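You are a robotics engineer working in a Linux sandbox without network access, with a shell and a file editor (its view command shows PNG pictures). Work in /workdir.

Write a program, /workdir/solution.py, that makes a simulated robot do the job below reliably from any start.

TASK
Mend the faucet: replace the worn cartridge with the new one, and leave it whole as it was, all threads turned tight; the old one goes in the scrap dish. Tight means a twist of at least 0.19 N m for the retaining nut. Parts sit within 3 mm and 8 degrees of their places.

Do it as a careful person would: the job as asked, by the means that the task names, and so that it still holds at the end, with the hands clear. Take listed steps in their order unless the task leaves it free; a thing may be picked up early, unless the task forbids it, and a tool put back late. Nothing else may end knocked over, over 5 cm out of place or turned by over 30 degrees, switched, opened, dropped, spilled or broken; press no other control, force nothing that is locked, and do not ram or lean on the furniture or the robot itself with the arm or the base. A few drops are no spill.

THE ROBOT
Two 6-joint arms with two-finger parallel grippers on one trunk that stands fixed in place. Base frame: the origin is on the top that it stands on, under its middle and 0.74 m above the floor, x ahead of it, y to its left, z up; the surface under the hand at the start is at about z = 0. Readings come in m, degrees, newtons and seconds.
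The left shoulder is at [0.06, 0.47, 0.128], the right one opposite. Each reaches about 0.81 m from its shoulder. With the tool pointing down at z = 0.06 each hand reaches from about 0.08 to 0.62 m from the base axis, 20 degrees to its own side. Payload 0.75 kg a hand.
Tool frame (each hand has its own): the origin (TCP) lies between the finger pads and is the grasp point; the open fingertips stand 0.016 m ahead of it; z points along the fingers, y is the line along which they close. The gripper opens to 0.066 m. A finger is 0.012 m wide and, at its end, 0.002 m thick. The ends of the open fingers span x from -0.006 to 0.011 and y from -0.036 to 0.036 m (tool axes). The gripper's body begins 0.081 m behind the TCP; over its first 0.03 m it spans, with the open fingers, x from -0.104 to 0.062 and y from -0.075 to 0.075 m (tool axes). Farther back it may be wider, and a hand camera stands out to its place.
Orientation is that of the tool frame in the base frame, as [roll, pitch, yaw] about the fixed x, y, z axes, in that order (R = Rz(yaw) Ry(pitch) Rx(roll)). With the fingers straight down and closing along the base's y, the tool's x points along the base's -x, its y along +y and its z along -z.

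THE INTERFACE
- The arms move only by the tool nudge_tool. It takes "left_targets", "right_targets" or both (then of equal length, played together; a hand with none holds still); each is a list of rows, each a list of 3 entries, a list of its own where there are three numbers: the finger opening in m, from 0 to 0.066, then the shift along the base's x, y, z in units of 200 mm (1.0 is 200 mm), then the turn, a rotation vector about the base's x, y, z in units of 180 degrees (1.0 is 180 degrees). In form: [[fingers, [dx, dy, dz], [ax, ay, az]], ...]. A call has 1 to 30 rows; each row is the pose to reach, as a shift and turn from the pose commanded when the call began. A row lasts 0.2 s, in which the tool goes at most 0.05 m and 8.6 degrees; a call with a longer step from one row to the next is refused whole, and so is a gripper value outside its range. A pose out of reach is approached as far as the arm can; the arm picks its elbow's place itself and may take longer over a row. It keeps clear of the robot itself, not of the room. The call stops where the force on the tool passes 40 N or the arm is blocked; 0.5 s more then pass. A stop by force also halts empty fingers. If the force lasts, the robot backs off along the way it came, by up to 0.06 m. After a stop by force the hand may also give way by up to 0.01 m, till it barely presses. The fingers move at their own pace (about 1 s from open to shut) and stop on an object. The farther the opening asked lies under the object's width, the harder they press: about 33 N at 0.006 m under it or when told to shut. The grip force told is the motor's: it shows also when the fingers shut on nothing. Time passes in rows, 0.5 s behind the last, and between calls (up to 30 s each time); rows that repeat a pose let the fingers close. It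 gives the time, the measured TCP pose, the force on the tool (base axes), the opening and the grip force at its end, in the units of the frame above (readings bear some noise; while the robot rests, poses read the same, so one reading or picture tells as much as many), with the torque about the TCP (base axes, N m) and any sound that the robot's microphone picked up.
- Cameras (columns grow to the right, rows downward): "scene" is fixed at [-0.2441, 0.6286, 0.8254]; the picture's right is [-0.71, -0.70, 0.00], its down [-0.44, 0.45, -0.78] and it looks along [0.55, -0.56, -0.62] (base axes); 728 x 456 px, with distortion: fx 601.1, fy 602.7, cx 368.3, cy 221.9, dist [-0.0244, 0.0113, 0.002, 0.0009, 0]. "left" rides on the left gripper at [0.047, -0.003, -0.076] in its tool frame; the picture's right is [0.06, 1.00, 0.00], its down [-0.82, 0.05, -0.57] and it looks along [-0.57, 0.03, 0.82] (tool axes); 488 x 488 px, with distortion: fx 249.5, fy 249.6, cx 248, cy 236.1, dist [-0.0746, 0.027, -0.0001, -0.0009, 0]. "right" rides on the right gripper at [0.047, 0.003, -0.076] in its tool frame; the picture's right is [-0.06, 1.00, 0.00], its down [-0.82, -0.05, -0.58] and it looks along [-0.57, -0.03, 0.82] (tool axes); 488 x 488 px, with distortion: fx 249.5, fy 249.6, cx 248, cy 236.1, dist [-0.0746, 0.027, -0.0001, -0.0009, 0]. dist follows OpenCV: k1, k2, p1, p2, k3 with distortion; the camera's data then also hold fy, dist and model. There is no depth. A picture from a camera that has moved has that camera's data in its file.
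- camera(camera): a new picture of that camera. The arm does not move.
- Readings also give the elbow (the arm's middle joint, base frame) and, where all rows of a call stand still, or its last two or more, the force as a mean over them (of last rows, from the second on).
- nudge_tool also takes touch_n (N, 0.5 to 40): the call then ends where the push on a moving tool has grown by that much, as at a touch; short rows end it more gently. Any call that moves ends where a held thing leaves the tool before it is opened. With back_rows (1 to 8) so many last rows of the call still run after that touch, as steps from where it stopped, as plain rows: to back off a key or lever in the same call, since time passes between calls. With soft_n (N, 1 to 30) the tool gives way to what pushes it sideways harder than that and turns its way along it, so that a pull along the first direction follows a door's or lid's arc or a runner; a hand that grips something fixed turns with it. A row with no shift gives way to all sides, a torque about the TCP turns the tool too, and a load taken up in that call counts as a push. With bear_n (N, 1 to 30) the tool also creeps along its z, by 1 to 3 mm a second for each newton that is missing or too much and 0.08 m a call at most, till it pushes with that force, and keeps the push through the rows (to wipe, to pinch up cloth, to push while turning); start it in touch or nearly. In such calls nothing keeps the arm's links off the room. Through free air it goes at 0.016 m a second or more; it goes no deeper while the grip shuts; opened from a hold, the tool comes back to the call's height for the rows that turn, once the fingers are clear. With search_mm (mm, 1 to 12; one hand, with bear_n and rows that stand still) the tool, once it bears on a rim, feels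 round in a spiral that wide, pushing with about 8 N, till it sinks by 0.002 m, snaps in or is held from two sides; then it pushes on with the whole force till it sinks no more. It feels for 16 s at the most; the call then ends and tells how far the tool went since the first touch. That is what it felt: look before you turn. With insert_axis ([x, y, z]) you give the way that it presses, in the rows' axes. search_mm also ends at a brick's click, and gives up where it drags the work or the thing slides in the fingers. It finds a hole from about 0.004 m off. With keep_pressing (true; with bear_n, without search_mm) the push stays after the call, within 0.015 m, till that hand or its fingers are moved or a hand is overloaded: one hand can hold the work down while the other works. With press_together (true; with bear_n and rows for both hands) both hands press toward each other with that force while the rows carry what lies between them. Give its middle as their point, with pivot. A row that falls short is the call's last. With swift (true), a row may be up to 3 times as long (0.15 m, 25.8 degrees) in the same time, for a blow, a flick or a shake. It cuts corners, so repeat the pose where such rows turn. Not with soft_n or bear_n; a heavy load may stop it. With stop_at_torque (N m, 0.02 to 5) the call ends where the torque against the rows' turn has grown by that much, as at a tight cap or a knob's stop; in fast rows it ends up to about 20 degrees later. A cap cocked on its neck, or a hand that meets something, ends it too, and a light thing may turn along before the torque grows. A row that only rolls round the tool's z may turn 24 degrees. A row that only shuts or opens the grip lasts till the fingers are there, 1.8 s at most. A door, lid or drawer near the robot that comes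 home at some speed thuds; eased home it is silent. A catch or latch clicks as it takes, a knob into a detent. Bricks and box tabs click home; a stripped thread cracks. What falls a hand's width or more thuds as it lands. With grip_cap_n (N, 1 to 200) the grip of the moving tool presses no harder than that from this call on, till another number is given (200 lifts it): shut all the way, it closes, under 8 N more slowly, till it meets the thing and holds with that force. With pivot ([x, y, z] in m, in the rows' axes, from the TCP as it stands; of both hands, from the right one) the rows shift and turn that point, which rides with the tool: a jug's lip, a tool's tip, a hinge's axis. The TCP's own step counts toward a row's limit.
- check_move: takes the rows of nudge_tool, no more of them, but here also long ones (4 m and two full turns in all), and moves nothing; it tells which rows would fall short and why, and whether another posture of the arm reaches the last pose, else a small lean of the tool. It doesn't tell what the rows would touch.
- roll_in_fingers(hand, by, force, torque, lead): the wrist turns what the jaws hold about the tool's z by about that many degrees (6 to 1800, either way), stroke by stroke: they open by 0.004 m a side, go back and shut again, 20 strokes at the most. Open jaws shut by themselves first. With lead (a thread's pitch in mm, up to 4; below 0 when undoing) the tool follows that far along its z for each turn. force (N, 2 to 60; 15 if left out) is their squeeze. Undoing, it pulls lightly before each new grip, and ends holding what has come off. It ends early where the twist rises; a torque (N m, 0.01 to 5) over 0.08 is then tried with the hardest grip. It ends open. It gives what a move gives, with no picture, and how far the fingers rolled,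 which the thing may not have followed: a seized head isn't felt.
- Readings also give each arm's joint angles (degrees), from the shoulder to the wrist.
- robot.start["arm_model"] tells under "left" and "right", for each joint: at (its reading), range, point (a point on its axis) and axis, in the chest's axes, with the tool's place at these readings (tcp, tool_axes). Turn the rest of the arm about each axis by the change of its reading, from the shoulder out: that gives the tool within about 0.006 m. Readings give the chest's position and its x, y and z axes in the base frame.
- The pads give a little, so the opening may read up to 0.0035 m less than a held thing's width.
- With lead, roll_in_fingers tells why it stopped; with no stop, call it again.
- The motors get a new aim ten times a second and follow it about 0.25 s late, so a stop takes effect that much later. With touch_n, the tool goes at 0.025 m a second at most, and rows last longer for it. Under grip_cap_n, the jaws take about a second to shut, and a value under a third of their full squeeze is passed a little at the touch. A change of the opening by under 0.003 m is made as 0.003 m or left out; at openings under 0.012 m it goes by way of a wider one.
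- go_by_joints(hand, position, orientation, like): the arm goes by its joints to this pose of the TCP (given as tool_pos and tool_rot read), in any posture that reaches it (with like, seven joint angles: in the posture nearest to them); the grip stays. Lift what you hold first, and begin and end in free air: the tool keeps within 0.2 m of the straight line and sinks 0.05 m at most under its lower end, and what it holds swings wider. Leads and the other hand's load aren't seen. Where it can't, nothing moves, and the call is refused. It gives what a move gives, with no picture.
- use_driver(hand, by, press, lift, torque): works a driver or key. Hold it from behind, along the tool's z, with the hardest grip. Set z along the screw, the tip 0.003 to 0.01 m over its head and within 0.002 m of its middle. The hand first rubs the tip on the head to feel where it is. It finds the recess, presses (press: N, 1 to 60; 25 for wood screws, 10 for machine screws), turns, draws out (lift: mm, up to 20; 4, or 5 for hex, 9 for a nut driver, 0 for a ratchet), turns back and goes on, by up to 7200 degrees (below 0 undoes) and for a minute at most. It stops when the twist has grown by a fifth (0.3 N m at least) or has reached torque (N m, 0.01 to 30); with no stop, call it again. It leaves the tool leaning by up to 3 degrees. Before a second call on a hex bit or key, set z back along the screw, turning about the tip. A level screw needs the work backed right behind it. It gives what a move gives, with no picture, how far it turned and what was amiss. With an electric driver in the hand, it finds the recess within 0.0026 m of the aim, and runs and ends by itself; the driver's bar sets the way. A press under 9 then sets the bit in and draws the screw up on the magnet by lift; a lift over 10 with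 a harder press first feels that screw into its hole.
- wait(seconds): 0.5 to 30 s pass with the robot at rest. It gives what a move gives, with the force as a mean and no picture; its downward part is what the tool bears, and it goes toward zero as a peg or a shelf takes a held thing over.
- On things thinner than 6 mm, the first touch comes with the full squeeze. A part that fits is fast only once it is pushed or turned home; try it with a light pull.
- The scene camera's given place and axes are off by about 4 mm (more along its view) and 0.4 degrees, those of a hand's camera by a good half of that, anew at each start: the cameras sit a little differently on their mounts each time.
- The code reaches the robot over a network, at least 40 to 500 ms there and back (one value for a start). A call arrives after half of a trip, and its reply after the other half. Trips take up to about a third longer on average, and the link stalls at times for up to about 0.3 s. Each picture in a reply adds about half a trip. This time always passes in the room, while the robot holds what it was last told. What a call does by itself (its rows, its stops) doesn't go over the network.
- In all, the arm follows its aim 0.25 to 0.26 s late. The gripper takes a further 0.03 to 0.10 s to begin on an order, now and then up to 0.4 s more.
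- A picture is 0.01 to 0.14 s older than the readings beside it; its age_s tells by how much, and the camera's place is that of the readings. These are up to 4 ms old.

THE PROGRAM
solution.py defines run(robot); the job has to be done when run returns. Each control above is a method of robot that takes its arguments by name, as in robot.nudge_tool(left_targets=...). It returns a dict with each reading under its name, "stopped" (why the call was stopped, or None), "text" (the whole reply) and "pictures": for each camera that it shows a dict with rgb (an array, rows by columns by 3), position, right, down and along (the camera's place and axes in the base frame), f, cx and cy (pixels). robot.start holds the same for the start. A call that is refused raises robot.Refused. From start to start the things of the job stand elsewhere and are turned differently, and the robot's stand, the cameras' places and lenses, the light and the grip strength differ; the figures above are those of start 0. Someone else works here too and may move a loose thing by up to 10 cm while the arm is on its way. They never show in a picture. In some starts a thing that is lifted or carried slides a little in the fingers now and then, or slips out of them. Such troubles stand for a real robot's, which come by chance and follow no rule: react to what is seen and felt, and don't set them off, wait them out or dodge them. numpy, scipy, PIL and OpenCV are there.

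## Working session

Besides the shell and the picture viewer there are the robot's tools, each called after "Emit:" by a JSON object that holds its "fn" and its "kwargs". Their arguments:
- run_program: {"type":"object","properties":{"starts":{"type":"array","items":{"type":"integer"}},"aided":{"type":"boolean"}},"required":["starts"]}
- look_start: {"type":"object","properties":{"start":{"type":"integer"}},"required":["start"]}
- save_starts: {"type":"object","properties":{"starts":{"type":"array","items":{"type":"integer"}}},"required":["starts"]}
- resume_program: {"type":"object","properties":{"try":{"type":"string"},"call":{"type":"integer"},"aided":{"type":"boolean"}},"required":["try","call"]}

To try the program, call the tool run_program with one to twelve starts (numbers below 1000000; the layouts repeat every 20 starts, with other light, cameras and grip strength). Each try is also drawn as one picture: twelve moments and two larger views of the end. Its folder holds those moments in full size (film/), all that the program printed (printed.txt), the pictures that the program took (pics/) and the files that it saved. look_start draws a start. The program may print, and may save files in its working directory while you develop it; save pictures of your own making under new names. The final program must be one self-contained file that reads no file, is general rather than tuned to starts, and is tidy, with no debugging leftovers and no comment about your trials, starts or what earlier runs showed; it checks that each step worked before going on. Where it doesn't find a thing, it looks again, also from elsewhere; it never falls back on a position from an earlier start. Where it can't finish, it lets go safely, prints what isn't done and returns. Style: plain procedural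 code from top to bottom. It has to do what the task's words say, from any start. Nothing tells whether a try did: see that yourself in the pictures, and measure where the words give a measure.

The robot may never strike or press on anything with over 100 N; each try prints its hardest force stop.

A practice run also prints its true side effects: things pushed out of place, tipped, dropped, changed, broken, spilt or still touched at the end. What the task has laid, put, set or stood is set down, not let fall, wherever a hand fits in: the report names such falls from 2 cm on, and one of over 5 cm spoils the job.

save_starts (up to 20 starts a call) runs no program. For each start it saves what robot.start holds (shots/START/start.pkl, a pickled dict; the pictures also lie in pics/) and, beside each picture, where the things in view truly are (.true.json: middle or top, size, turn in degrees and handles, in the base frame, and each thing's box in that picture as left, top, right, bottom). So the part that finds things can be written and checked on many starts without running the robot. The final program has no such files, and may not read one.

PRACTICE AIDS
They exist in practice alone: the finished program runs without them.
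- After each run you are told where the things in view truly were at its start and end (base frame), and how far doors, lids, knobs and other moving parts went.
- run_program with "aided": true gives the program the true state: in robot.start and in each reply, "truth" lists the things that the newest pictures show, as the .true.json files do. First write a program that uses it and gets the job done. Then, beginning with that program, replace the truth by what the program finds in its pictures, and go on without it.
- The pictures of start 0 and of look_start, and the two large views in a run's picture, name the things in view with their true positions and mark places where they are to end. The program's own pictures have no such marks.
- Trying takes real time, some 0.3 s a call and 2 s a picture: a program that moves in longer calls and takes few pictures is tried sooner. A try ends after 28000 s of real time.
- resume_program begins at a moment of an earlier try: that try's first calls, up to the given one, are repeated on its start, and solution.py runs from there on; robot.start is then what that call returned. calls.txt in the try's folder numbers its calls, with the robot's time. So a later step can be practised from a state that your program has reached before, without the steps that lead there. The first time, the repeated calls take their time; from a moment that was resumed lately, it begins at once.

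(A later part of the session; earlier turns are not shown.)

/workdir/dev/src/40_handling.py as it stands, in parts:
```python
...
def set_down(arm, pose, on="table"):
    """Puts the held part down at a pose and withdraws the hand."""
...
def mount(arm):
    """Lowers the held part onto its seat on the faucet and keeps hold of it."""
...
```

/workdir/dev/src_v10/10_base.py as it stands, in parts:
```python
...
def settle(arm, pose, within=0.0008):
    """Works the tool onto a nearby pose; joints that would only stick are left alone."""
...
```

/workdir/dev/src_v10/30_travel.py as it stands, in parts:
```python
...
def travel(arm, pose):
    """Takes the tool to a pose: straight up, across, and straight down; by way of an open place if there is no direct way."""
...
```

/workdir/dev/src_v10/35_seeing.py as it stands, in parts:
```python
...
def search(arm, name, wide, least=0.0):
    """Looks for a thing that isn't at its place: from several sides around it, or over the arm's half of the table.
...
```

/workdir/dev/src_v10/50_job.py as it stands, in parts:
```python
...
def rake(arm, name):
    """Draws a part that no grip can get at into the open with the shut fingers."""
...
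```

```bash
cd /workdir; python - <<'E'
import glob,re,numpy as np
R=[]
for f in sorted(glob.glob('runs/0[4-7]*/log.txt')):
    prev=''
    for l in open(f):
        if 'set_down(' in l: prev='sd'
        if 'rake(' in l or 'mount(' in l: prev=''
        m=re.search(r'lower\(\[(.*?)\].*, 0.003\) -> (\S+) .*F\[(.*?)\]',l)
        if m and prev=='sd': R.append((float(m[2])*1000,float(m[3].split()[2]),f[5:17],l.split()[0],m[1]))
h=np.array([r[0] for r in R]); print(len(h),np.percentile(h,[1,5,25,50,75,90,95,99]).round(1))
for r in sorted(R)[-25:]: print('%.1f Fz %.1f'%r[:2],*r[2:])
E
sed -n '/^ 158  take_off/,/^ 177/p' runs/073_start194/log.txt | cut -c1-170; sed -n '/^ 250  take_off/,/^ 254/p' runs/073_start194/log.txt | cut -c1-170; tail -9 runs/073_start194/log.txt
```

```text
434 [-3.6 -2.5 -1.4 -0.5  0.7  5.4 11.3 14.7]
11.1 Fz 21.5 041_start141 481  300.  -440.     0.8
11.2 Fz 2.0 073_start192 271  503.5 -402.2   19.8
11.2 Fz 3.3 049_start154 263 340.  -20.   -0.9
11.4 Fz 3.9 049_start156 250  480.  -340.    -0.7
11.6 Fz 5.6 041_start138 207 280.   20.    0.5
11.9 Fz 1.3 071_start184 415  100.9 -216.7   23.7
11.9 Fz 2.4 056_start168 238 340.  -80.    1.9
12.0 Fz 9.0 060_start171 173  497.1 -444.8   20.2
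12.0 Fz 1.7 073_start195 272  258.4 -176.6   61.3
12.2 Fz -1.3 069_start183 269 380.2 -57.3  59.9
12.5 Fz 18.1 048_start151 190  296.  -368.2    6.9
12.5 Fz 21.3 041_start143 401 220.  240.    5.4
13.2 Fz 12.8 063_start177 169  255.2 -179.8   20.8
13.6 Fz 2.6 073_start194 376 420.4 -61.3  17.9
13.6 Fz 18.4 041_start143 396 300.  240.    5.4
13.7 Fz 20.5 041_start141 461  380.  -400.     0.8
13.8 Fz 15.5 041_start141 466  460.  -400.     0.8
13.8 Fz 17.6 041_start141 449  120.  -220.     0.8
14.2 Fz 13.9 041_start143 389 300.  160.    5.4
14.5 Fz 16.1 041_start141 456  380.  -320.     0.8
14.7 Fz 4.5 041_start141 472  460.  -320.     0.8
14.8 Fz 12.7 041_start143 382 380.  160.    5.4
15.3 Fz -1.9 073_start194 173  399.9 -161.    21. 
15.3 Fz 5.8 041_start143 376 380.  -60.    5.4
17.2 Fz 8.5 069_start179 111  426.2 -284.    38.2
 158  take_off(handle) right
 158   pick(handle) right
 160    travel([403.8 -40.1  77.9] y-72.9 t[0. 0.]) ->  [403.3 -39.7  80.8] y-73.0 t[0.5 0.9] F[ -8.8 -11.7  -1.3] Mz 0.05 w 54.9
 161      fit#51 v[47] 114 1.04 [402.7 -40.6   0.9] y-72.4 t[0. 0.] d [-1.1 -0.5  0. ] 0.5
 161      SIGHT handle  1 True 1.04
 164      fit#52 v[47, 48] 114 0.99 [402.5 -40.8   1.5] y-72.0 t[0. 0.] d [-0.2 -0.2  0.6] 0.5
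 164      SIGHT handle  2 True 0.99
 165    settle([402.5 -40.8  21.5] y-72.0 t[0. 0.]) ->  [402.5 -41.   22.2] y-72.4 t[0.1 0.3] F[-7.8 -9.4  0.7] Mz -0.02 w 54.9
 166    fingers(0) -> 0.0283 [402.8 -40.7  22.3] y-72.4 t[0.2 0.3] F[-1.6 -1.9  1. ] Mz -0.02 w 28.3
 167      fit#53 v[49] 114 1.05 [401.8 -40.7   1.5] y-71.3 t[0. 0.] d [-0.6  0.1  0. ] 0.6
 168        H faucet handle below TCP 3.7 tilt 1 z 0.02 w 28.3 
 168        MISS 8.7
 168    lift_clear() ->  [402.7 -41.7  43.7] y-72.3 t[-0.2 -0.4] F[ 0.7  0.1 -5.5] Mz 0.06 w 28.3
 168   park() right
 169      fit#54 v[50] 106 0.43 [405.4 -41.2  34.4] y-70.1 t[ 16.  -46.5] d [ 2.8  0.5 -3.3] 0.7
 169      fit#55 v[50] 114 0.46 [402.1 -35.9  41.1] y-72.4 t[ 13.  -42.1] d [-0.5  5.9  3.4] -1.2
 169      fit#56 v[50] 114 0.44 [402.4 -39.6  38.6] y-72.1 t[  7.4 -22.4] d [-0.3  2.1  0.9] -0.7
 169      fit#57 v[50] 114 1.15 [402.6 -41.6  37.9] y-71.3 t[ 0.8 -0.6] d [-0.1  0.2  0.2] 0.5
 169      fit#58 v[50] 114 1.12 [402.8 -42.2  38.4] y-71.3 t[0.4 0.7] d [ 0.1 -0.4  0.7] -0.1
 169      fit#59 v[50] 114 1.09 [402.9 -42.6  38.3] y-70.8 t[-0.3  2.8] d [ 0.3 -0.9  0.6] 0.8
 169      fit#60 v[50] 114 0.80 [403.4 -45.3  36.8] y-72.1 t[-3.2 13.1] d [ 0.8 -3.6 -0.9] -0.3
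 169      fit#61 v[50] 68 1.30 [403.1 -43.6  39. ] y-71.6 t[-0.8  5. ] d [ 0.4 -1.9  1.3] 3.4
 169      fit#62 v[50] 66 0.33 [401.2 -39.4  41.5] y-67.6 t[-16.6  50.7] d [-1.4  2.3  3.9] 1.0
 169    set_down([ 400.  -160.     0.9] y163.3 t[0. 0.]) right
 171     travel([ 399.9 -161.    51. ] y162.4 t[ 0.1 -0.3]) ->  [ 402.  -160.2   49. ] y162.3 t[-0.7 -2.1] F[ 8.3  7.6 -3.2] Mz 0.14 w 28.3
 173     lower([ 399.9 -161.    21. ] y162.4 t[ 0.1 -0.3], 0.003) -> 0.01528 [ 401.4 -161.    36.3] y162.0 t[-0.3 -1. ] F[ 5.7  6.4 -1.9] Mz -0.06 w 28.3
 174         T faucet handle [0.422, -0.165, 0.036] 164.0 2 [0.016, 0.057]
 175         T faucet handle [0.423, -0.176, 0.01] 165.0 30 [-0.029, 0.049]
 175     fingers(0.055) -> 0.0554 [ 401.7 -161.4   41.3] y162.0 t[-0.8 -1.5] F[-6.1 -5.4 -0.8] Mz -0.04 w 55.4
 176     lift_clear(handle) ->  [ 403.6 -160.3   77.8] y162.0 t[-1.5 -2.3] F[ 1.8  0.4 -4.2] Mz 0.11 w 55.4
 177     fit#63 v[51] 114 0.42 [ 392.2 -167.9    0.9] y164.7 t[0. 0.] d [-9.3 -7.6  0. ] 1.3
 250  take_off(handle) right
 250   pick(handle) right
 252        T faucet handle [0.428, -0.002, 0.016] -85.0 12 [-0.012, 0.044]
 252    travel([422.7 -97.9  77.9] y-74.4 t[0. 0.]) ->  [422.6 -97.1  80. ] y-74.2 t[0.4 0.6] F[1.6 1.1 2.9] Mz 0.10 w 55.1
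 253        T faucet handle [0.428, 0.004, 0.012] -86.0 23 [-0.023, 0.047]
 253      fit#88 v[70] 114 0.12 [422.8 -90.9   0.9] y-73.3 t[0. 0.] d [0.1 6.9 0. ] 1.1
 253      SIGHT handle  1 False 0.12
 253    search(handle) right
 254         T faucet handle [0.434, 0.022, 0.019] -82.0 0 [0.0, 0.039]
 421    F faucet body [0.232, -0.071, 0.065] -74.0 0 [0.0, 0.129]
 421    F new cartridge [0.355, 0.231, 0.042] -110.0 0 [0.0, 0.084]
 421    F chrome shroud [0.246, -0.119, 0.143] -74.0 0 [0.126, 0.16]
 421    F faucet handle [0.424, -0.02, 0.01] -108.0 30 [-0.029, 0.049]
 421    F worn cartridge [0.246, -0.119, 0.147] -74.0 0 [0.105, 0.189]
 421    F scrap dish [0.4, -0.312, 0.014] -73.0 0 [0.0, 0.028]
 421    F faucet leaflet [0.617, -0.01, 0.133] -91.0 0 [0.0, 0.265]
 421    F retaining nut [0.246, -0.119, 0.14] -74.0 0 [0.123, 0.156]
 421    F pressure ring [0.245, -0.119, 0.149] -74.0 0 [0.145, 0.153]
```

```bash
cd /workdir; python - <<'E'
import glob,re,numpy as np
R=[]
for f in sorted(glob.glob('runs/0[4-7]*/log.txt')):
    if int(f[5:8])<48: continue
    prev='';n0=0;L=open(f).readlines()
    for i,l in enumerate(L):
        if 'set_down(' in l: prev='sd'
        if 'rake(' in l: prev=''
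        if 'mount(' in l: prev='mt'
        if 'travel(' in l or 'settle(' in l: n0=int(l.split()[0])
        m=re.search(r'lower\(\[(.*?)\].*, (0.00[35])\) -> (\S+) .*F\[(.*?)\]',l)
        if m and prev: R.append((prev,float(m[3])*1000,float(m[4].split()[2]),f[5:17],l.split()[0],m[1],int(l.split()[0])-n0))
for k in ('sd','mt'):
    S=[r[1:] for r in R if r[0]==k]
    h=np.array([r[0] for r in S]); F=np.array([r[1] for r in S]); print(k,len(h),np.percentile(h,[1,5,25,50,75,90,95,99]).round(1),np.percentile(F[h<2],[1,5,25,50,75,95]).round(1))
    for r in sorted(S):
        if r[0]>(3.5 if k=='sd' else 3): print('%.1f Fz %.1f'%r[:2],*r[2:])
E
```

```text
sd 312 [-3.7 -2.6 -1.4 -0.4  0.9  5.1 10.3 13.2] [ 2.3  3.8  8.  11.2 15.6 21.8]
3.6 Fz 9.0 073_start192 371  503.4 -281.6   18.3 3
3.8 Fz 11.6 063_start177 769   97.1 -160.6   14.9 3
3.8 Fz 7.7 073_start193 199  418.9 -364.8   17.8 3
3.8 Fz 11.2 063_start174 236  489.8 -444.2   22.3 3
4.1 Fz 20.1 048_start151 147  180.  -280.     2.9 3
4.2 Fz 37.5 071_start187 267  100.8 -239.5   11.2 3
4.3 Fz 5.2 063_start177 139  255.1 -179.6   16.1 3
4.7 Fz 1.6 073_start190 132  423.2 -403.7   15.9 3
4.8 Fz 3.6 056_start168 288  480.  -300.    18.6 3
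5.1 Fz 4.1 073_start191 226 299.7   0.2  21.5 3
5.3 Fz 6.5 071_start184 494 341.2 -97.4  18.1 3
5.4 Fz 0.9 060_start171 124  463.1 -404.8   20.3 3
5.5 Fz 3.3 071_start187 310 356.5 -80.2  60.3 3
5.6 Fz 3.5 071_start188 267 320.6 -76.8  64.5 3
6.0 Fz 4.0 073_start194 117 401.8 -44.6  16.3 3
6.5 Fz 2.2 049_start157 295  180.  -220.    -0.7 3
6.6 Fz 6.4 056_start166 100  340.  -180.    -0.6 3
6.9 Fz 4.2 051_start154 590 400.  -60.    4.1 3
7.0 Fz 11.0 073_start192 450 121.7  63.2  58.8 3
7.4 Fz 18.4 069_start179 285  295.3 -340.7   87.4 3
9.2 Fz 1.7 073_start194 207  422.  -104.5   22.6 2
10.1 Fz 24.6 049_start156 578  100.  -200.    -0.7 2
10.1 Fz 2.4 073_start194 147 402.3 -43.1  18.3 2
10.1 Fz 3.9 056_start169 389  280.  -120.     1.4 2
10.2 Fz 5.5 056_start166 177  340.  -180.    -0.6 2
10.5 Fz 2.8 056_start168 308  480.  -360.     1.1 2
10.6 Fz 2.0 073_start194 401 419.6 -64.2  18.4 2
11.0 Fz 2.2 073_start192 249  510.8 -435.5   31.3 2
11.2 Fz 2.0 073_start192 271  503.5 -402.2   19.8 2
11.2 Fz 3.3 049_start154 263 340.  -20.   -0.9 2
11.4 Fz 3.9 049_start156 250  480.  -340.    -0.7 2
11.9 Fz 1.3 071_start184 415  100.9 -216.7   23.7 2
11.9 Fz 2.4 056_start168 238 340.  -80.    1.9 2
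12.0 Fz 9.0 060_start171 173  497.1 -444.8   20.2 2
12.0 Fz 1.7 073_start195 272  258.4 -176.6   61.3 2
12.2 Fz -1.3 069_start183 269 380.2 -57.3  59.9 2
12.5 Fz 18.1 048_start151 190  296.  -368.2    6.9 2
13.2 Fz 12.8 063_start177 169  255.2 -179.8   20.8 2
13.6 Fz 2.6 073_start194 376 420.4 -61.3  17.9 2
15.3 Fz -1.9 073_start194 173  399.9 -161.    21.  2
17.2 Fz 8.5 069_start179 111  426.2 -284.    38.2 2
mt 161 [-3.  -1.6 -0.2  0.6  1.6  2.5  3.  19.7] [ 6.4  7.3 10.6 12.  13.7 15.6]
3.2 Fz 12.4 049_start157 524 207.1  14.6 168.  6
3.4 Fz 13.5 048_start147 424 214.1 -19.  167.7 5
6.3 Fz 7.4 056_start168 461 182.6 -54.  127.7 5
14.3 Fz 8.9 049_start154 572  250.6 -122.   171.7 4
17.9 Fz 1.5 069_start183 467 254.9 -20.9 188.3 3
18.3 Fz 14.8 049_start154 853  251.3 -121.7  171.7 3
21.8 Fz 6.6 048_start152 242 305.1 -91.8 103.9 3
29.3 Fz 22.3 049_start156 573 191.7 -91.4 168.3 2
```

```bash
cd /workdir; ls; ls dev dev/src; wc -l dev/src/*.py; cat dev/src/10_base.py
```

```text
dev
pics
runs
shots
solution.py
start0
v
dev:
__pycache__
arms_300.pkl
cands.pkl
cases.txt
core.py
crop.py
dbg.py
e1.py
e2.py
e3.py
e4.py
e5.py
e6.py
e7.py
e70.py
e71.py
e72.py
e73.py
e74.py
ed.py
entry.py
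exp.py
f0.txt
f1.txt
fitarm.py
geo.py
hand.pkl
harness.py
hist.py
l0.pkl
lab.py
lay.py
lg.sh
load.py
mont.py
moved.py
o0.txt
o1.txt
ortho.py
plansim.py
prof.pkl
prof.py
prof2.py
prof3.py
rebuild.py
s0.pkl
s1.pkl
sfm.py
sh2.py
sheet.py
show.py
sights.pkl
solution_052.py
spy.py
src
src_v1
src_v10
src_v10a
src_v2
src_v3
src_v4
src_v5
src_v6
src_v7
src_v8
src_v9
stub.py
stub_faults.py
stub_perch.py
stub_resume.py
t1.py
t10.py
t11.py
t12.py
t13.py
t14.py
t15.py
t16.py
t17.py
t18.py
t19.py
t2.py
t20.py
t21.py
t22.py
t23.py
t24.py
t25.py
t26.py
t3.py
t30.py
t31.py
t32.py
t33.py
t34.py
t35.py
t36.py
t4.py
t5.py
t6.py
t7.py
t8.py
t9.py
tcal.py
tmp.pkl
track.py
track2.py
track3.py
track4.py
vis.py
walls.py

dev/src:
10_base.py
20_vision.py
25_things.py
30_travel.py
35_seeing.py
40_handling.py
45_nut.py
50_job.py
  361 dev/src/10_base.py
   93 dev/src/20_vision.py
  152 dev/src/25_things.py
  103 dev/src/30_travel.py
  157 dev/src/35_seeing.py
  196 dev/src/40_handling.py
   91 dev/src/45_nut.py
  239 dev/src/50_job.py
 1392 total
"""Replaces the faucet's worn cartridge with the new one.

Each hand first calibrates its arm from its own pictures. The right hand takes the faucet apart
and puts it together again; the left one brings the new cartridge into the right one's reach.
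Things are found by matching their edges in the hand cameras' pictures. Lengths are in metres.
"""
import cv2
import numpy as np
from scipy.optimize import least_squares
from scipy.spatial.transform import Rotation

UP = np.array([0.0, 0.0, 1.0])
JOINTS = [0, 1, 3, 4, 5, 6]                              # the readings that belong to real joints
BAND = np.radians([0.30, 0.48, 0.45, 0.09, 0.12, 0.28])  # how far friction lets each joint trail
GIVE = np.radians([0.30, 0.24, 0.24, 0.0, 0.0, 0.0])     # how far each joint yields to one N m
WRIST = 0.2                                              # from the TCP back to the wrist
REACH = 0.59                                             # from the shoulder to the wrist, at most
ELBOW = 0.085                                            # how far the upper arm may lean toward a side wall
OPEN = 0.066


# ---------------------------------------------------------------- poses: (rotation matrix, place)

def turn(vector):
    return cv2.Rodrigues(np.asarray(vector, float))[0]


def turn_between(new, old):
    return Rotation.from_matrix(new @ old.T).as_rotvec()


def yawed(yaw):
    return turn(UP * np.radians(yaw))


def yaw_of(rot):
    return np.degrees(np.arctan2(rot[1, 0], rot[0, 0]))


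def tilt_of(rot):
    return np.degrees(np.arccos(np.clip(rot[2, 2], -1, 1)))


def down(yaw, lean=0.0):
    """Fingers down, the camera looking toward yaw; lean swings the fingers that way."""
    return yawed(yaw) @ turn([0, -np.radians(lean), 0]) @ np.diag([-1.0, 1.0, -1.0])


def chain(outer, inner):
    return outer[0] @ inner[0], outer[1] + outer[0] @ inner[1]


def undo(pose):
    return pose[0].T, -pose[0].T @ pose[1]


def raised(pose, height):
    return pose[0], pose[1] + UP * height


def square_up(matrix):
    u, _, v = np.linalg.svd(matrix)
    return u @ v


# ---------------------------------------------------------------- the arm's geometry

def read_pose(reply, hand):
    rot = Rotation.from_euler("xyz", reply[hand + "_tool_rot"], degrees=True).as_matrix()
    return rot, np.array(reply[hand + "_tool_pos"], float)


def camera_pose(picture):
    axes = np.array([picture["right"], picture["down"], picture["along"]]).T
    return square_up(axes), np.array(picture["position"], float)


def make_arm(robot, hand):
    """All that is known of one arm and of what it has seen, in its own calibrated frame."""
    start = robot.start
    model, chest = start["arm_model"][hand], np.array(start["chest position"])
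    axes = np.array(model["axis"])[JOINTS]
    arm = dict(robot=robot, hand=hand, axes=axes / np.linalg.norm(axes, axis=1, keepdims=True),
               points=np.array(model["point"])[JOINTS] + chest, at=np.radians(model["at"])[JOINTS],
               limits=np.radians(model["range"])[JOINTS], tcp=np.array(model["tcp"]) + chest,
               tool=square_up(np.array(model["tool_axes"]).T),
               camera=chain(undo(read_pose(start, hand)), camera_pose(start["pictures"][hand])),
               offset=np.zeros(6), mount=np.zeros(6), sag=np.zeros(6), table=0.0,
               opening=OPEN, push=0.0, held=None, stack={}, things={}, shunned=[])
    note(arm, start)
    arm["aim"] = arm["q"] + sag(arm, arm["q"])
    return arm


def forward(arm, q):
    """The tool's pose at these joint angles, and the Jacobian."""
    rot, pos, axes, points = np.eye(3), np.zeros(3), [], []
    for axis, point, angle in zip(arm["axes"], arm["points"], q - arm["at"]):
        axes.append(rot @ axis)
        points.append(rot @ point + pos)
        rot = rot @ turn(axis * angle)
        pos = points[-1] - rot @ point
    tcp = rot @ arm["tcp"] + pos
    return rot @ arm["tool"], tcp, np.vstack([np.cross(axes, tcp - np.array(points)).T, np.array(axes).T])


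def inverse(arm, pose, q):
    """Joint angles near q that give the pose, or None."""
    for _ in range(60):
        rot, pos, jacobian = forward(arm, q)
        miss = np.r_[pose[1] - pos, turn_between(pose[0], rot)]
        if np.abs(miss).max() < 1e-6:
            return q
        step = np.linalg.solve(jacobian.T @ jacobian + 1e-6 * np.eye(6), jacobian.T @ miss)
        q = q + step / max(1.0, np.abs(step).max() / 0.4)
    return None


def stretch(arm, rot, pos):
    """The wrist's distance from the shoulder."""
    return np.linalg.norm(pos - WRIST * rot[..., 2] - arm["points"][1], axis=-1)


def posture(arm, rot, pos):
    """Roughly, the shoulder's two angles and the elbow's angle at a tool pose."""
    way, length = pos - WRIST * rot[:, 2] - arm["points"][1], stretch(arm, rot, pos)
    bend = np.arccos(min(length / 0.606, 1))
    return np.arctan2(way[1], way[0]) * arm["axes"][0][2], np.arccos(way[2] / length) - bend - 0.18, 2 * bend + 0.19


def elbow_out(q):
    """How far the upper arm leans out beside the shoulder."""
    return -0.306 * np.sin(q[0]) * np.sin(q[1])


def within_reach(arm, pose):
    """The pose, with the fingers leaning outward if it is too far off or bends the wrist too much, and inward if it is too near."""
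    rot, pos = pose
    side = np.cross(pos - arm["points"][0], UP) / np.hypot(*(pos - arm["points"][0])[:2])
    for _ in range(60):
        q = posture(arm, rot, pos)
        forearm = turn(arm["axes"][0] * q[0]) @ [np.sin(q[1] + q[2]), 0, np.cos(q[1] + q[2])]
        lean = int(stretch(arm, rot, pos) > REACH + 0.005 or forearm @ rot[:, 2] < -0.37) - int(q[1] < 0 and elbow_out(q) > ELBOW)
        if not lean:
            break
        rot = turn(side * 0.015 * lean) @ rot
    return rot, pos


def leeway(arm, q):
    """How far the joints are from the ends of their ranges."""
    return -1.0 if q is None else (np.ptp(arm["limits"], axis=1) / 2 - abs(q - arm["offset"] - arm["limits"].mean(1))).min()


def solve(arm, pose):
    """The true joint angles for a pose, with the elbow up and the wrist bent down, or None."""
    q = np.r_[posture(arm, *pose), 0.0, 0.0, 0.0]
    rot, _, jacobian = forward(arm, q)
    (x, y, z), axes = rot.T @ pose[0][:, 2], rot.T @ jacobian[3:]
    q[3:5] = np.arctan2(y * axes[1, 4], x * axes[1, 4]) * axes[2, 3], np.arctan2(np.hypot(x, y), z)
    q[5] = np.radians(yaw_of(forward(arm, q)[0].T @ pose[0])) * axes[2, 5]
    q = inverse(arm, pose, q)
    return q if leeway(arm, q) > 0.15 and q[4] > 0.25 else None


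def note(arm, reply):
    """Keeps a reply; the pose in it is read more finely than the joints."""
    q = np.radians(reply[arm["hand"] + "_joint angles"])[JOINTS]
    exact = inverse(arm, read_pose(reply, arm["hand"]), q)
    arm["reply"], arm["q"] = reply, q if exact is None else exact
    return reply


def reading(arm, name):
    return arm["reply"][arm["hand"] + "_" + name]


def joints(arm):
    return arm["q"] + arm["offset"]


def tool(arm):
    return forward(arm, joints(arm))[:2]


# ---------------------------------------------------------------- moving

def sag(arm, q):
    """How far the command has to lead the joints to bear the arm's weight."""
    reach = np.hypot(*(forward(arm, q)[1] - arm["points"][0])[:2])
    return arm["sag"] + np.radians([0, -0.65 - 3.5 * (reach - 0.33), -0.45, 0, 0, 0])


def play(arm, path, free=True, push=0.0, hold=0, **options):
    """Runs through true joint angles, each led by its friction, pushing down with push newtons.

    In free air, what the joints still miss corrects the sag. Tells whether the path was run whole;
    a stop that wasn't asked for is a mishap, and so is the loss of what the hand holds.
    """
    if min(leeway(arm, q) for q in path) < min(0.06, leeway(arm, joints(arm)) - 0.02):
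        raise RuntimeError("a place is out of the %s arm's reach" % arm["hand"])
    for first in range(0, len(path), 27):
        part = [q - arm["offset"] for q in path[first:first + 27]]
        start, (rot0, pos0, jacobian), rows = arm["q"], forward(arm, arm["aim"]), []
        leads = BAND * np.clip(np.gradient([start] + part, axis=0)[1:] * len(part) / np.radians(0.1), -1, 1)
        for q, lead, force in zip(part, leads, np.linspace(arm["push"], push, len(part) + 1)[1:]):
            aim = q + sag(arm, q) + lead - GIVE * jacobian[2] * force
            rot, pos, _ = forward(arm, aim)
            rows.append(np.r_[(pos - pos0) / 0.2, turn_between(rot, rot0) / np.pi])
        lead_in = int(max(np.linalg.norm(rows[0][:3]) / 0.23, np.linalg.norm(rows[0][3:]) / 0.045))
        rows = [rows[0] * (i + 1) / (lead_in + 1) for i in range(lead_in)] + rows + rows[-1:] * hold
        targets = [[arm["opening"], row[:3].tolist(), row[3:].tolist()] for row in rows]
        reply = note(arm, arm["robot"].nudge_tool(**{arm["hand"] + "_targets": targets}, **options))
        stop, short = reply["stopped"], "out of reach" in reply["text"]
        arm["aim"], arm["push"] = (arm["q"] + sag(arm, arm["q"]), 0.0) if stop or short else (aim, push)
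        if arm["held"] and reading(arm, "width") < arm["width"] - 0.003:
            raise RuntimeError("the %s slipped in the fingers" % arm["held"])
        if stop and options:
            return False
        if stop or free and np.linalg.norm(forward(arm, arm["q"])[1] - forward(arm, q)[1]) > 0.025:
            raise RuntimeError("the %s arm was stopped (%s)" % (arm["hand"], stop or "it falls short"))
        if free and not short:
            went, slack = arm["q"] - start, aim - arm["q"] - sag(arm, arm["q"])
            slid = (went * lead > 0) & (abs(went) > np.radians(0.15))
            change = np.where(slid, 0.4 * (slack - lead), 0.7 * (slack - np.clip(slack, -BAND, BAND)))
            lag = arm["sag"] + np.clip(change, -0.015, 0.015)
            arm["sag"] = np.clip(lag, -0.02, 0.02)
            arm["aim"] = aim - lag + arm["sag"]
    return True


def move(arm, pose, step=0.02, free=True):
    """Moves the tool along a straight line, step metres a row."""
    rot0, pos0 = tool(arm)
    spin = turn_between(pose[0], rot0)
    count = int(max(np.linalg.norm(pose[1] - pos0) / step, np.linalg.norm(spin) / np.radians(6))) + 1
    path = [joints(arm)]
    while len(path) <= count and path[-1] is not None:
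        part = len(path) / count
        path.append(inverse(arm, within_reach(arm, (turn(spin * part) @ rot0, pos0 + (pose[1] - pos0) * part)), path[-1]))
    play(arm, path[1:], free)


def sweep(arm, start, end):
    """Evenly spaced joint angles from start to end, near enough to each other for rows."""
    if end is None:
        raise RuntimeError("a place is out of the %s arm's reach" % arm["hand"])
    poses = [forward(arm, q) for q in np.linspace(start, end, 9)]
    pace = max(max(np.linalg.norm(b[1] - a[1]) / 0.03, np.linalg.norm(turn_between(b[0], a[0])) / np.radians(7))
               for a, b in zip(poses, poses[1:]))
    return list(np.linspace(start, end, int(8 * pace) + 2)[1:])


def settle(arm, pose, within=0.0008):
    """Works the tool onto a nearby pose; joints that would only stick are left alone."""
    weight = np.array([1, 1, 0.5, 0.05, 0.05, 0.05])
    for _ in range(5):
        q = joints(arm)
        rot, pos, jacobian = forward(arm, q)
        miss = np.r_[pose[1] - pos, turn_between(pose[0], rot)]
        if np.linalg.norm(miss[:2]) < within and abs(miss[2]) < 2 * within and np.linalg.norm(miss[3:]) < 20 * within:
            return
        if np.linalg.norm(miss[:3]) > 0.012:
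            raise RuntimeError("something is in the %s hand's way" % arm["hand"])
        loose = abs(np.linalg.solve(jacobian, miss)) > np.radians([0.2, 0.3, 0.35, 0, 0, 0.4])
        q[loose] += np.linalg.lstsq(jacobian[:, loose] * weight[:, None], miss * weight, rcond=None)[0]
        play(arm, [q], hold=1)


def fingers(arm, opening):
    """Opens or shuts the fingers and tells their width."""
    arm["opening"] = opening
    note(arm, arm["robot"].nudge_tool(**{arm["hand"] + "_targets": [[opening, [0, 0, 0], [0, 0, 0]]] * 3}))
    return reading(arm, "width")


# ---------------------------------------------------------------- pictures and calibration

def look(arm):
    picture = arm["robot"].camera(camera=arm["hand"])["pictures"][arm["hand"]]
    exact = inverse(arm, chain(camera_pose(picture), undo(arm["camera"])), arm["q"])
    view = dict(rgb=picture["rgb"], edges={}, mask=1, q=arm["q"] if exact is None else exact,
                dist=np.array(picture.get("dist", np.zeros(5)), float),
                lens=np.array([[picture["f"], 0, picture["cx"]], [0, picture.get("fy", picture["f"]), picture["cy"]], [0, 0, 1]]))
    view["rot"], view["pos"] = true_camera(arm, view["q"])
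    return view


def true_camera(arm, q):
    rot, pos = arm["camera"]
    return chain(forward(arm, q + arm["offset"]), (rot @ turn(arm["mount"][:3]), pos + arm["mount"][3:]))


def project(view, points):
    local = (points - view["pos"]) @ view["rot"]
    k1, k2, p1, p2, k3 = view["dist"]
    depth = np.maximum(local[..., 2], 1e-3)
    x, y = local[..., 0] / depth, local[..., 1] / depth
    r = np.minimum(x * x + y * y, 3.0)
    gain = 1 + r * (k1 + r * (k2 + r * k3))
    flat = np.stack([x * gain + 2 * p1 * x * y + p2 * (r + 2 * x * x), y * gain + 2 * p2 * x * y + p1 * (r + 2 * y * y)], -1)
    return flat * view["lens"].diagonal()[:2] + view["lens"][:2, 2]


def camera_rays(view, pixels):
    pixels = np.asarray(pixels, float).reshape(-1, 1, 2)
    flat = cv2.undistortPointsIter(pixels, view["lens"], view["dist"], None, None, (3, 20, 1e-8)).reshape(-1, 2)
    rays = np.c_[flat, np.ones(len(flat))]
    return rays / np.linalg.norm(rays, axis=1, keepdims=True)


def match_views(views):
    """Pairs of rays that show the same spot: first view, second view, first ray, second ray."""
    bright = np.median([view["rgb"].max(2) for view in views], 0)
    no_fingers = cv2.erode((bright > 0.45 * np.percentile(bright, 75)).astype(np.uint8), np.ones((9, 9)))
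    sift = cv2.SIFT_create(2000, contrastThreshold=0.01, enable_precise_upscale=True)
    found, pairs = [], []
    for view in views:
        spots, codes = sift.detectAndCompute(cv2.cvtColor(view["rgb"], cv2.COLOR_RGB2GRAY), no_fingers)
        found.append((camera_rays(view, [spot.pt for spot in spots]), np.sqrt(codes / codes.sum(1, keepdims=True))))
    for i, (rays_a, codes_a) in enumerate(found):
        for j, (rays_b, codes_b) in enumerate(found[:i]):
            gap = np.sqrt(np.maximum(2 - 2 * codes_a @ codes_b.T, 0))
            best, two = gap.argmin(1), np.partition(gap, 1, axis=1)
            a = np.flatnonzero((two[:, 0] < 0.75 * two[:, 1]) & (gap.argmin(0)[best] == np.arange(len(best))))
            pairs.append(np.c_[np.full(len(a), i), np.full(len(a), j), rays_a[a], rays_b[best[a]]])
    pairs = np.vstack(pairs)
    return pairs[:, 0].astype(int), pairs[:, 1].astype(int), pairs[:, 2:5], pairs[:, 5:]


def calibrate(arm, views):
    """Fits the joints' offsets, the camera's mount and the table's height to overlapping views."""
    first, second, rays_a, rays_b = match_views(views)

    def misses(x):
        arm["offset"], arm["mount"], arm["table"] = np.r_[0, x[:5]], x[5:11], x[11]
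        rot, pos = map(np.array, zip(*[true_camera(arm, view["q"]) for view in views]))
        a, b = np.einsum("nij,nj->ni", rot[first], rays_a), np.einsum("nij,nj->ni", rot[second], rays_b)
        base = pos[second] - pos[first]
        plane_a, plane_b = np.cross(base, a), np.cross(base, b)
        across = (plane_a * b).sum(1) / np.sqrt((plane_a ** 2).sum(1) + (plane_b ** 2).sum(1))
        spot = pos[first] + a * (x[11] - pos[first, 2:]) / np.minimum(a[:, 2:], -0.05) - pos[second]
        along = (np.cross(b, spot) * plane_b).sum(1) / np.linalg.norm(spot, axis=1) / np.linalg.norm(plane_b, axis=1)
        return 250 * across, 180 * along, np.maximum(a[:, 2], b[:, 2]) < -0.5

    spread = np.r_[np.radians([0.7, 0.7, 4, 0.7, 4, 0.25, 0.25, 0.25]), 0.002, 0.002, 0.002, 0.01]
    x = np.zeros(12)
    for scale, flat in [(4, 0), (2, 0), (1, 0), (0.5, 0), (0.4, 4), (0.4, 2), (0.4, 1), (0.3, 0.6), (0.3, 0.4), (0.3, 0.4)]:
        across, along, steep = misses(x)
        weight = 1 / (1 + (across / scale) ** 2 / 4)
        on_table = steep * weight / (1 + (along / flat) ** 2 / 4) / flat if flat else 0 * weight

        def cost(y):
            across, along, _ = misses(y * spread)
            return np.r_[across * weight / scale / 2, along * on_table / 2, y]

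        x = least_squares(cost, x / spread, max_nfev=4).x * spread
    across, along, steep = misses(x)
    for view in views:
        view["rot"], view["pos"] = true_camera(arm, view["q"])
    return int((abs(across) < 0.7).sum()), int((steep & (abs(across) < 0.7) & (abs(along) < 0.8)).sum())
```

```bash
cd /workdir; cat dev/src/40_handling.py
```

```text
# ---------------------------------------------------------------- taking and putting

# How far over its seat a part is lined up, and how far over it the part may stop and still count as on it.
ENTRY = {"cartridge": 0.028, "ring": 0.024, "nut": 0.03, "shroud": 0.035, "handle": 0.025}
SEATED = {"cartridge": 0.008, "ring": 0.008, "nut": 0.003, "shroud": 0.004, "handle": 0.008}


def grip_room(arm, name, pose, grip):
    """The room for a grip on a part at this pose and, if the grip is a straight one, on the faucet too."""
    hand, faucet = chain(pose, grip["pose"]), ["faucet", name, *arm["stack"]]
    skip = faucet if pose[1][2] > arm["table"] + 0.09 else [name]
    if hand[0][2, 2] > -0.4 or clearance(arm, [hand], skip, opening=grip["opening"])[0] < TIGHT:
        return -1.0
    here = room(arm, hand, skip, ground(arm, pose[1]), grip["opening"])
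    return min(here, room(arm, chain(seat(arm, name), grip["pose"]), faucet)) if grip["straight"] else here


def room_to_go_on(arm, name, pose):
    """The room for a straight grip on an upright part, or for a grip that brings a fallen one nearer to upright."""
    tilt = tilt_of(pose[0])
    options = [grip for grip in SLANTED[name] if abs(LEANS[grip["lean"]]) < tilt - 45] or STRAIGHT[name]
    return max(grip_room(arm, name, pose, grip) for grip in options)


def choose_grip(arm, name, options):
    """The handiest grip that has room; among slanted ones, that is a level one, and of one lean the one that bends the wrist least."""
    pose = pose_of(arm, name)
    easy = pose[0].T @ down(bearing(arm, pose[1]), 15)
    if not options[0]["straight"]:
        options = sorted(options, key=lambda grip: (abs(pose[0][2] @ grip["pose"][0][:, 1]) > 0.18, list(LEANS).index(grip["lean"]),
                                                    np.linalg.norm(grip["pose"][0] - easy)))
    return roomiest(options, lambda grip: (grip_room(arm, name, pose, grip) - TIGHT) / 4 ** abs(LEANS[grip["lean"]] / 90) + TIGHT,
                    MARGIN, "to take the " + name)


def over(arm, name, pose):
    """The pose, raised till the fingers and what they hold are well above a thing."""
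    hangs = np.linalg.norm(arm["in hand"][1]) if arm["held"] else 0.016
    return within_reach(arm, raised(pose, max(top_of(arm, name) + hangs + MARGIN + 0.002 - pose[1][2], 0.03)))


def straddle(arm, name, options):
    """Brings the open fingers down around a part, along their own faces."""
    def around():
        return chain(pose_of(arm, name), arm["grip"]["pose"])

    def above():
        (rot, pos), goal = over(arm, thing, around()), around()
        return rot, pos - goal[0][:, 1] * (goal[0][:, 1] @ (pos - goal[1]))

    def viewpoint():
        arm["grip"] = choose_grip(arm, name, options)
        arm["opening"] = arm["grip"]["opening"]
        return above()

    thing = "faucet" if name in arm["stack"] else name
    view = visit(arm, thing, viewpoint)
    move(arm, above())
    move(arm, around(), step=0.008)
    if not sight(arm, thing, [view, look(arm)], 0.001):
        raise RuntimeError("the %s isn't between the fingers" % name)
    settle(arm, around())


def shut_on(arm, name):
    arm["width"] = fingers(arm, 0)
    if abs(arm["width"] - arm["grip"]["width"]) > 0.004:
        raise RuntimeError("the fingers don't shut on the " + name)


def note_grip(arm, name):
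    """Notes how a part that is still in its place sits in the shut fingers."""
    (rot, pos), pose = tool(arm), pose_of(arm, name)
    if name == "cartridge" and arm["grip"]["straight"]:
        pose = yawed((yaw_of(rot) - yaw_of(pose[0]) + 90) % 180 - 90) @ pose[0], pose[1]
    spread = [0.001, 0.001, 0.001 * (name in arm["stack"]), 0, 0, 0.03 * (name == "handle")]
    seen, score = fit([look(arm)], edges_of(name, pose[0]), pose, spread)
    arm["held"], arm["in hand"] = name, chain(undo((rot, pos)), seen if score > 0.3 else pose)
    arm["stack"].pop(name, None)
    arm["things"].pop(name, None)


def check_grip(arm, view):
    """Measures anew how the held part sits in the fingers, in which it may have slid or swung round the pads."""
    hand, name, found = tool(arm), arm["held"], []
    rot, pos = chain(hand, arm["in hand"])
    pads = (hand[1] + PADS * hand[0][:, 2] - pos) @ rot
    for swing in np.radians(np.arange(-60, 61, 15)):
        swung = turn(hand[0][:, 1] * swing) @ rot
        spread = [0.002, 0.001, 0.004, 0, 0.1 * bool(swing), 0.02 * (name == "handle")]
        pose, score = fit([view], shifted(edges_of(name, swung), *-pads), (swung, pos + rot @ pads), spread, hand[0])
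        found.append((chain(pose, (np.eye(3), -pads)), score - 0.35 * bool(swing)))
    pose, score = max(found, key=lambda pair: pair[1])
    if score > 0.3:
        arm["in hand"] = chain(undo(hand), pose)


def let_go(arm, opening):
    """Takes the push off the hand, then opens it."""
    arm["held"] = None
    play(arm, [joints(arm)], free=False)
    fingers(arm, opening)


def lift_clear(arm, name=None):
    """Rises slowly and straight till the hand and its load are above a thing, or above the faucet if they are on it."""
    place = tool(arm)[1]
    on_faucet = off_axis(arm, place) < 0.04 and place[2] > arm["table"] + 0.11
    move(arm, over(arm, name or ("faucet" if on_faucet else "table"), tool(arm)), step=0.006)


def pick(arm, name, kind=STRAIGHT):
    """Takes a part from where it is and lifts it."""
    straddle(arm, name, kind[name])
    if name == "nut" and name in arm["stack"]:
        unscrew(arm)
    shut_on(arm, name)
    note_grip(arm, name)
    lift_clear(arm)


def lower(arm, goal, press):
    """Lowers the tool toward a pose till the arm trails by press; tells how far above the pose that is."""
    height = tool(arm)[1][2] - goal[1][2]
    for aim in np.linspace(height, -press - 0.001, int(height / 0.008) + 3)[1:]:
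        move(arm, raised(goal, aim), step=0.003, free=False)
        height = tool(arm)[1][2] - goal[1][2]
        if height - aim > press:
            break
    return height


def set_down(arm, pose, on="table"):
    """Puts the held part down at a pose and withdraws the hand."""
    name, goal = arm["held"], chain(pose, undo(arm["in hand"]))
    travel(arm, over(arm, on, goal))
    move(arm, raised(goal, 0.01), step=0.008, free=False)
    lower(arm, goal, 0.003)
    arm["things"][name] = pose[0], np.r_[chain(tool(arm), arm["in hand"])[1][:2], pose[1][2]]
    let_go(arm, arm["grip"]["opening"])
    if name == "handle" and arm["grip"]["lean"] == 70:    # a finger is under the lever
        move(arm, chain(tool(arm), (np.eye(3), -0.035 * UP)), step=0.005)
    lift_clear(arm, name)


def stands(arm, places, turns):
    """Poses for the held part at these places, as upright as the grip allows, with the tool turned so far from the arm's direction."""
    hand, tilt = arm["in hand"][0].T, LEANS[arm["grip"]["lean"]]
    rot = yawed(np.degrees(np.arctan2(hand[0, 1], hand[1, 1])))
    x, _, z = turn([0, np.radians(tilt), 0]) @ rot @ hand[:, 2]
    lean = np.degrees(np.arctan2(x, -z))
    tilt += lean - np.clip(lean, -40, 60)
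    rot = turn([0, np.radians(tilt), 0]) @ rot
    return [(yawed(bearing(arm, place) + by) @ rot, place + UP * foot_height(arm["held"], tilt)) for place in places for by in turns]


def free_places(arm):
    """Places on the table, but not in the dish, the nearest to the hand first."""
    places = grid([0.3, 0, arm["table"]], 0.44, 0.02)
    places = places[(abs(places[:, 0] - 0.3) < 0.21) & (ground(arm, places) == 0)]
    return places[np.argsort(np.linalg.norm(places - tool(arm)[1], axis=1))]


def standing_room(arm, pose):
    return room(arm, chain(pose, undo(arm["in hand"])), floor=0, opening=OPEN)


def park(arm):
    """Stands the held part on a free place of the table, on the arm's own side and well within its reach."""
    check_grip(arm, look(arm))
    shoulder = arm["points"][0]
    places = [place for place in free_places(arm) if place[1] / shoulder[1] > 0.32 and np.linalg.norm(place - shoulder) < 0.47]
    poses = stands(arm, places, (0, 60, -60, 120, -120))
    set_down(arm, roomiest(poses, lambda pose: standing_room(arm, pose), 0.03, "for the " + arm["held"]))


def peek(arm):
    """A pose from which the camera sees the faucet's top past the held part."""
    rot, pos = chain(seat(arm, arm["held"]), undo(arm["in hand"]))
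    return over(arm, "faucet", (rot, pos - 0.04 * rot[:, 0]))


def mount(arm):
    """Lowers the held part onto its seat on the faucet and keeps hold of it."""
    name = arm["held"]
    check_grip(arm, visit(arm, "faucet", lambda: peek(arm)))
    goal = chain(seat(arm, name), undo(arm["in hand"]))
    if tilt_of(goal[0]) < 170:
        raise RuntimeError("the %s has swung in the fingers" % name)
    move(arm, over(arm, "faucet", goal))
    move(arm, raised(goal, ENTRY[name]), step=0.006)
    settle(arm, raised(goal, ENTRY[name]), 0.0005)
    if lower(arm, goal, 0.005) > SEATED[name]:
        raise RuntimeError("the %s doesn't go onto its seat" % name)
```

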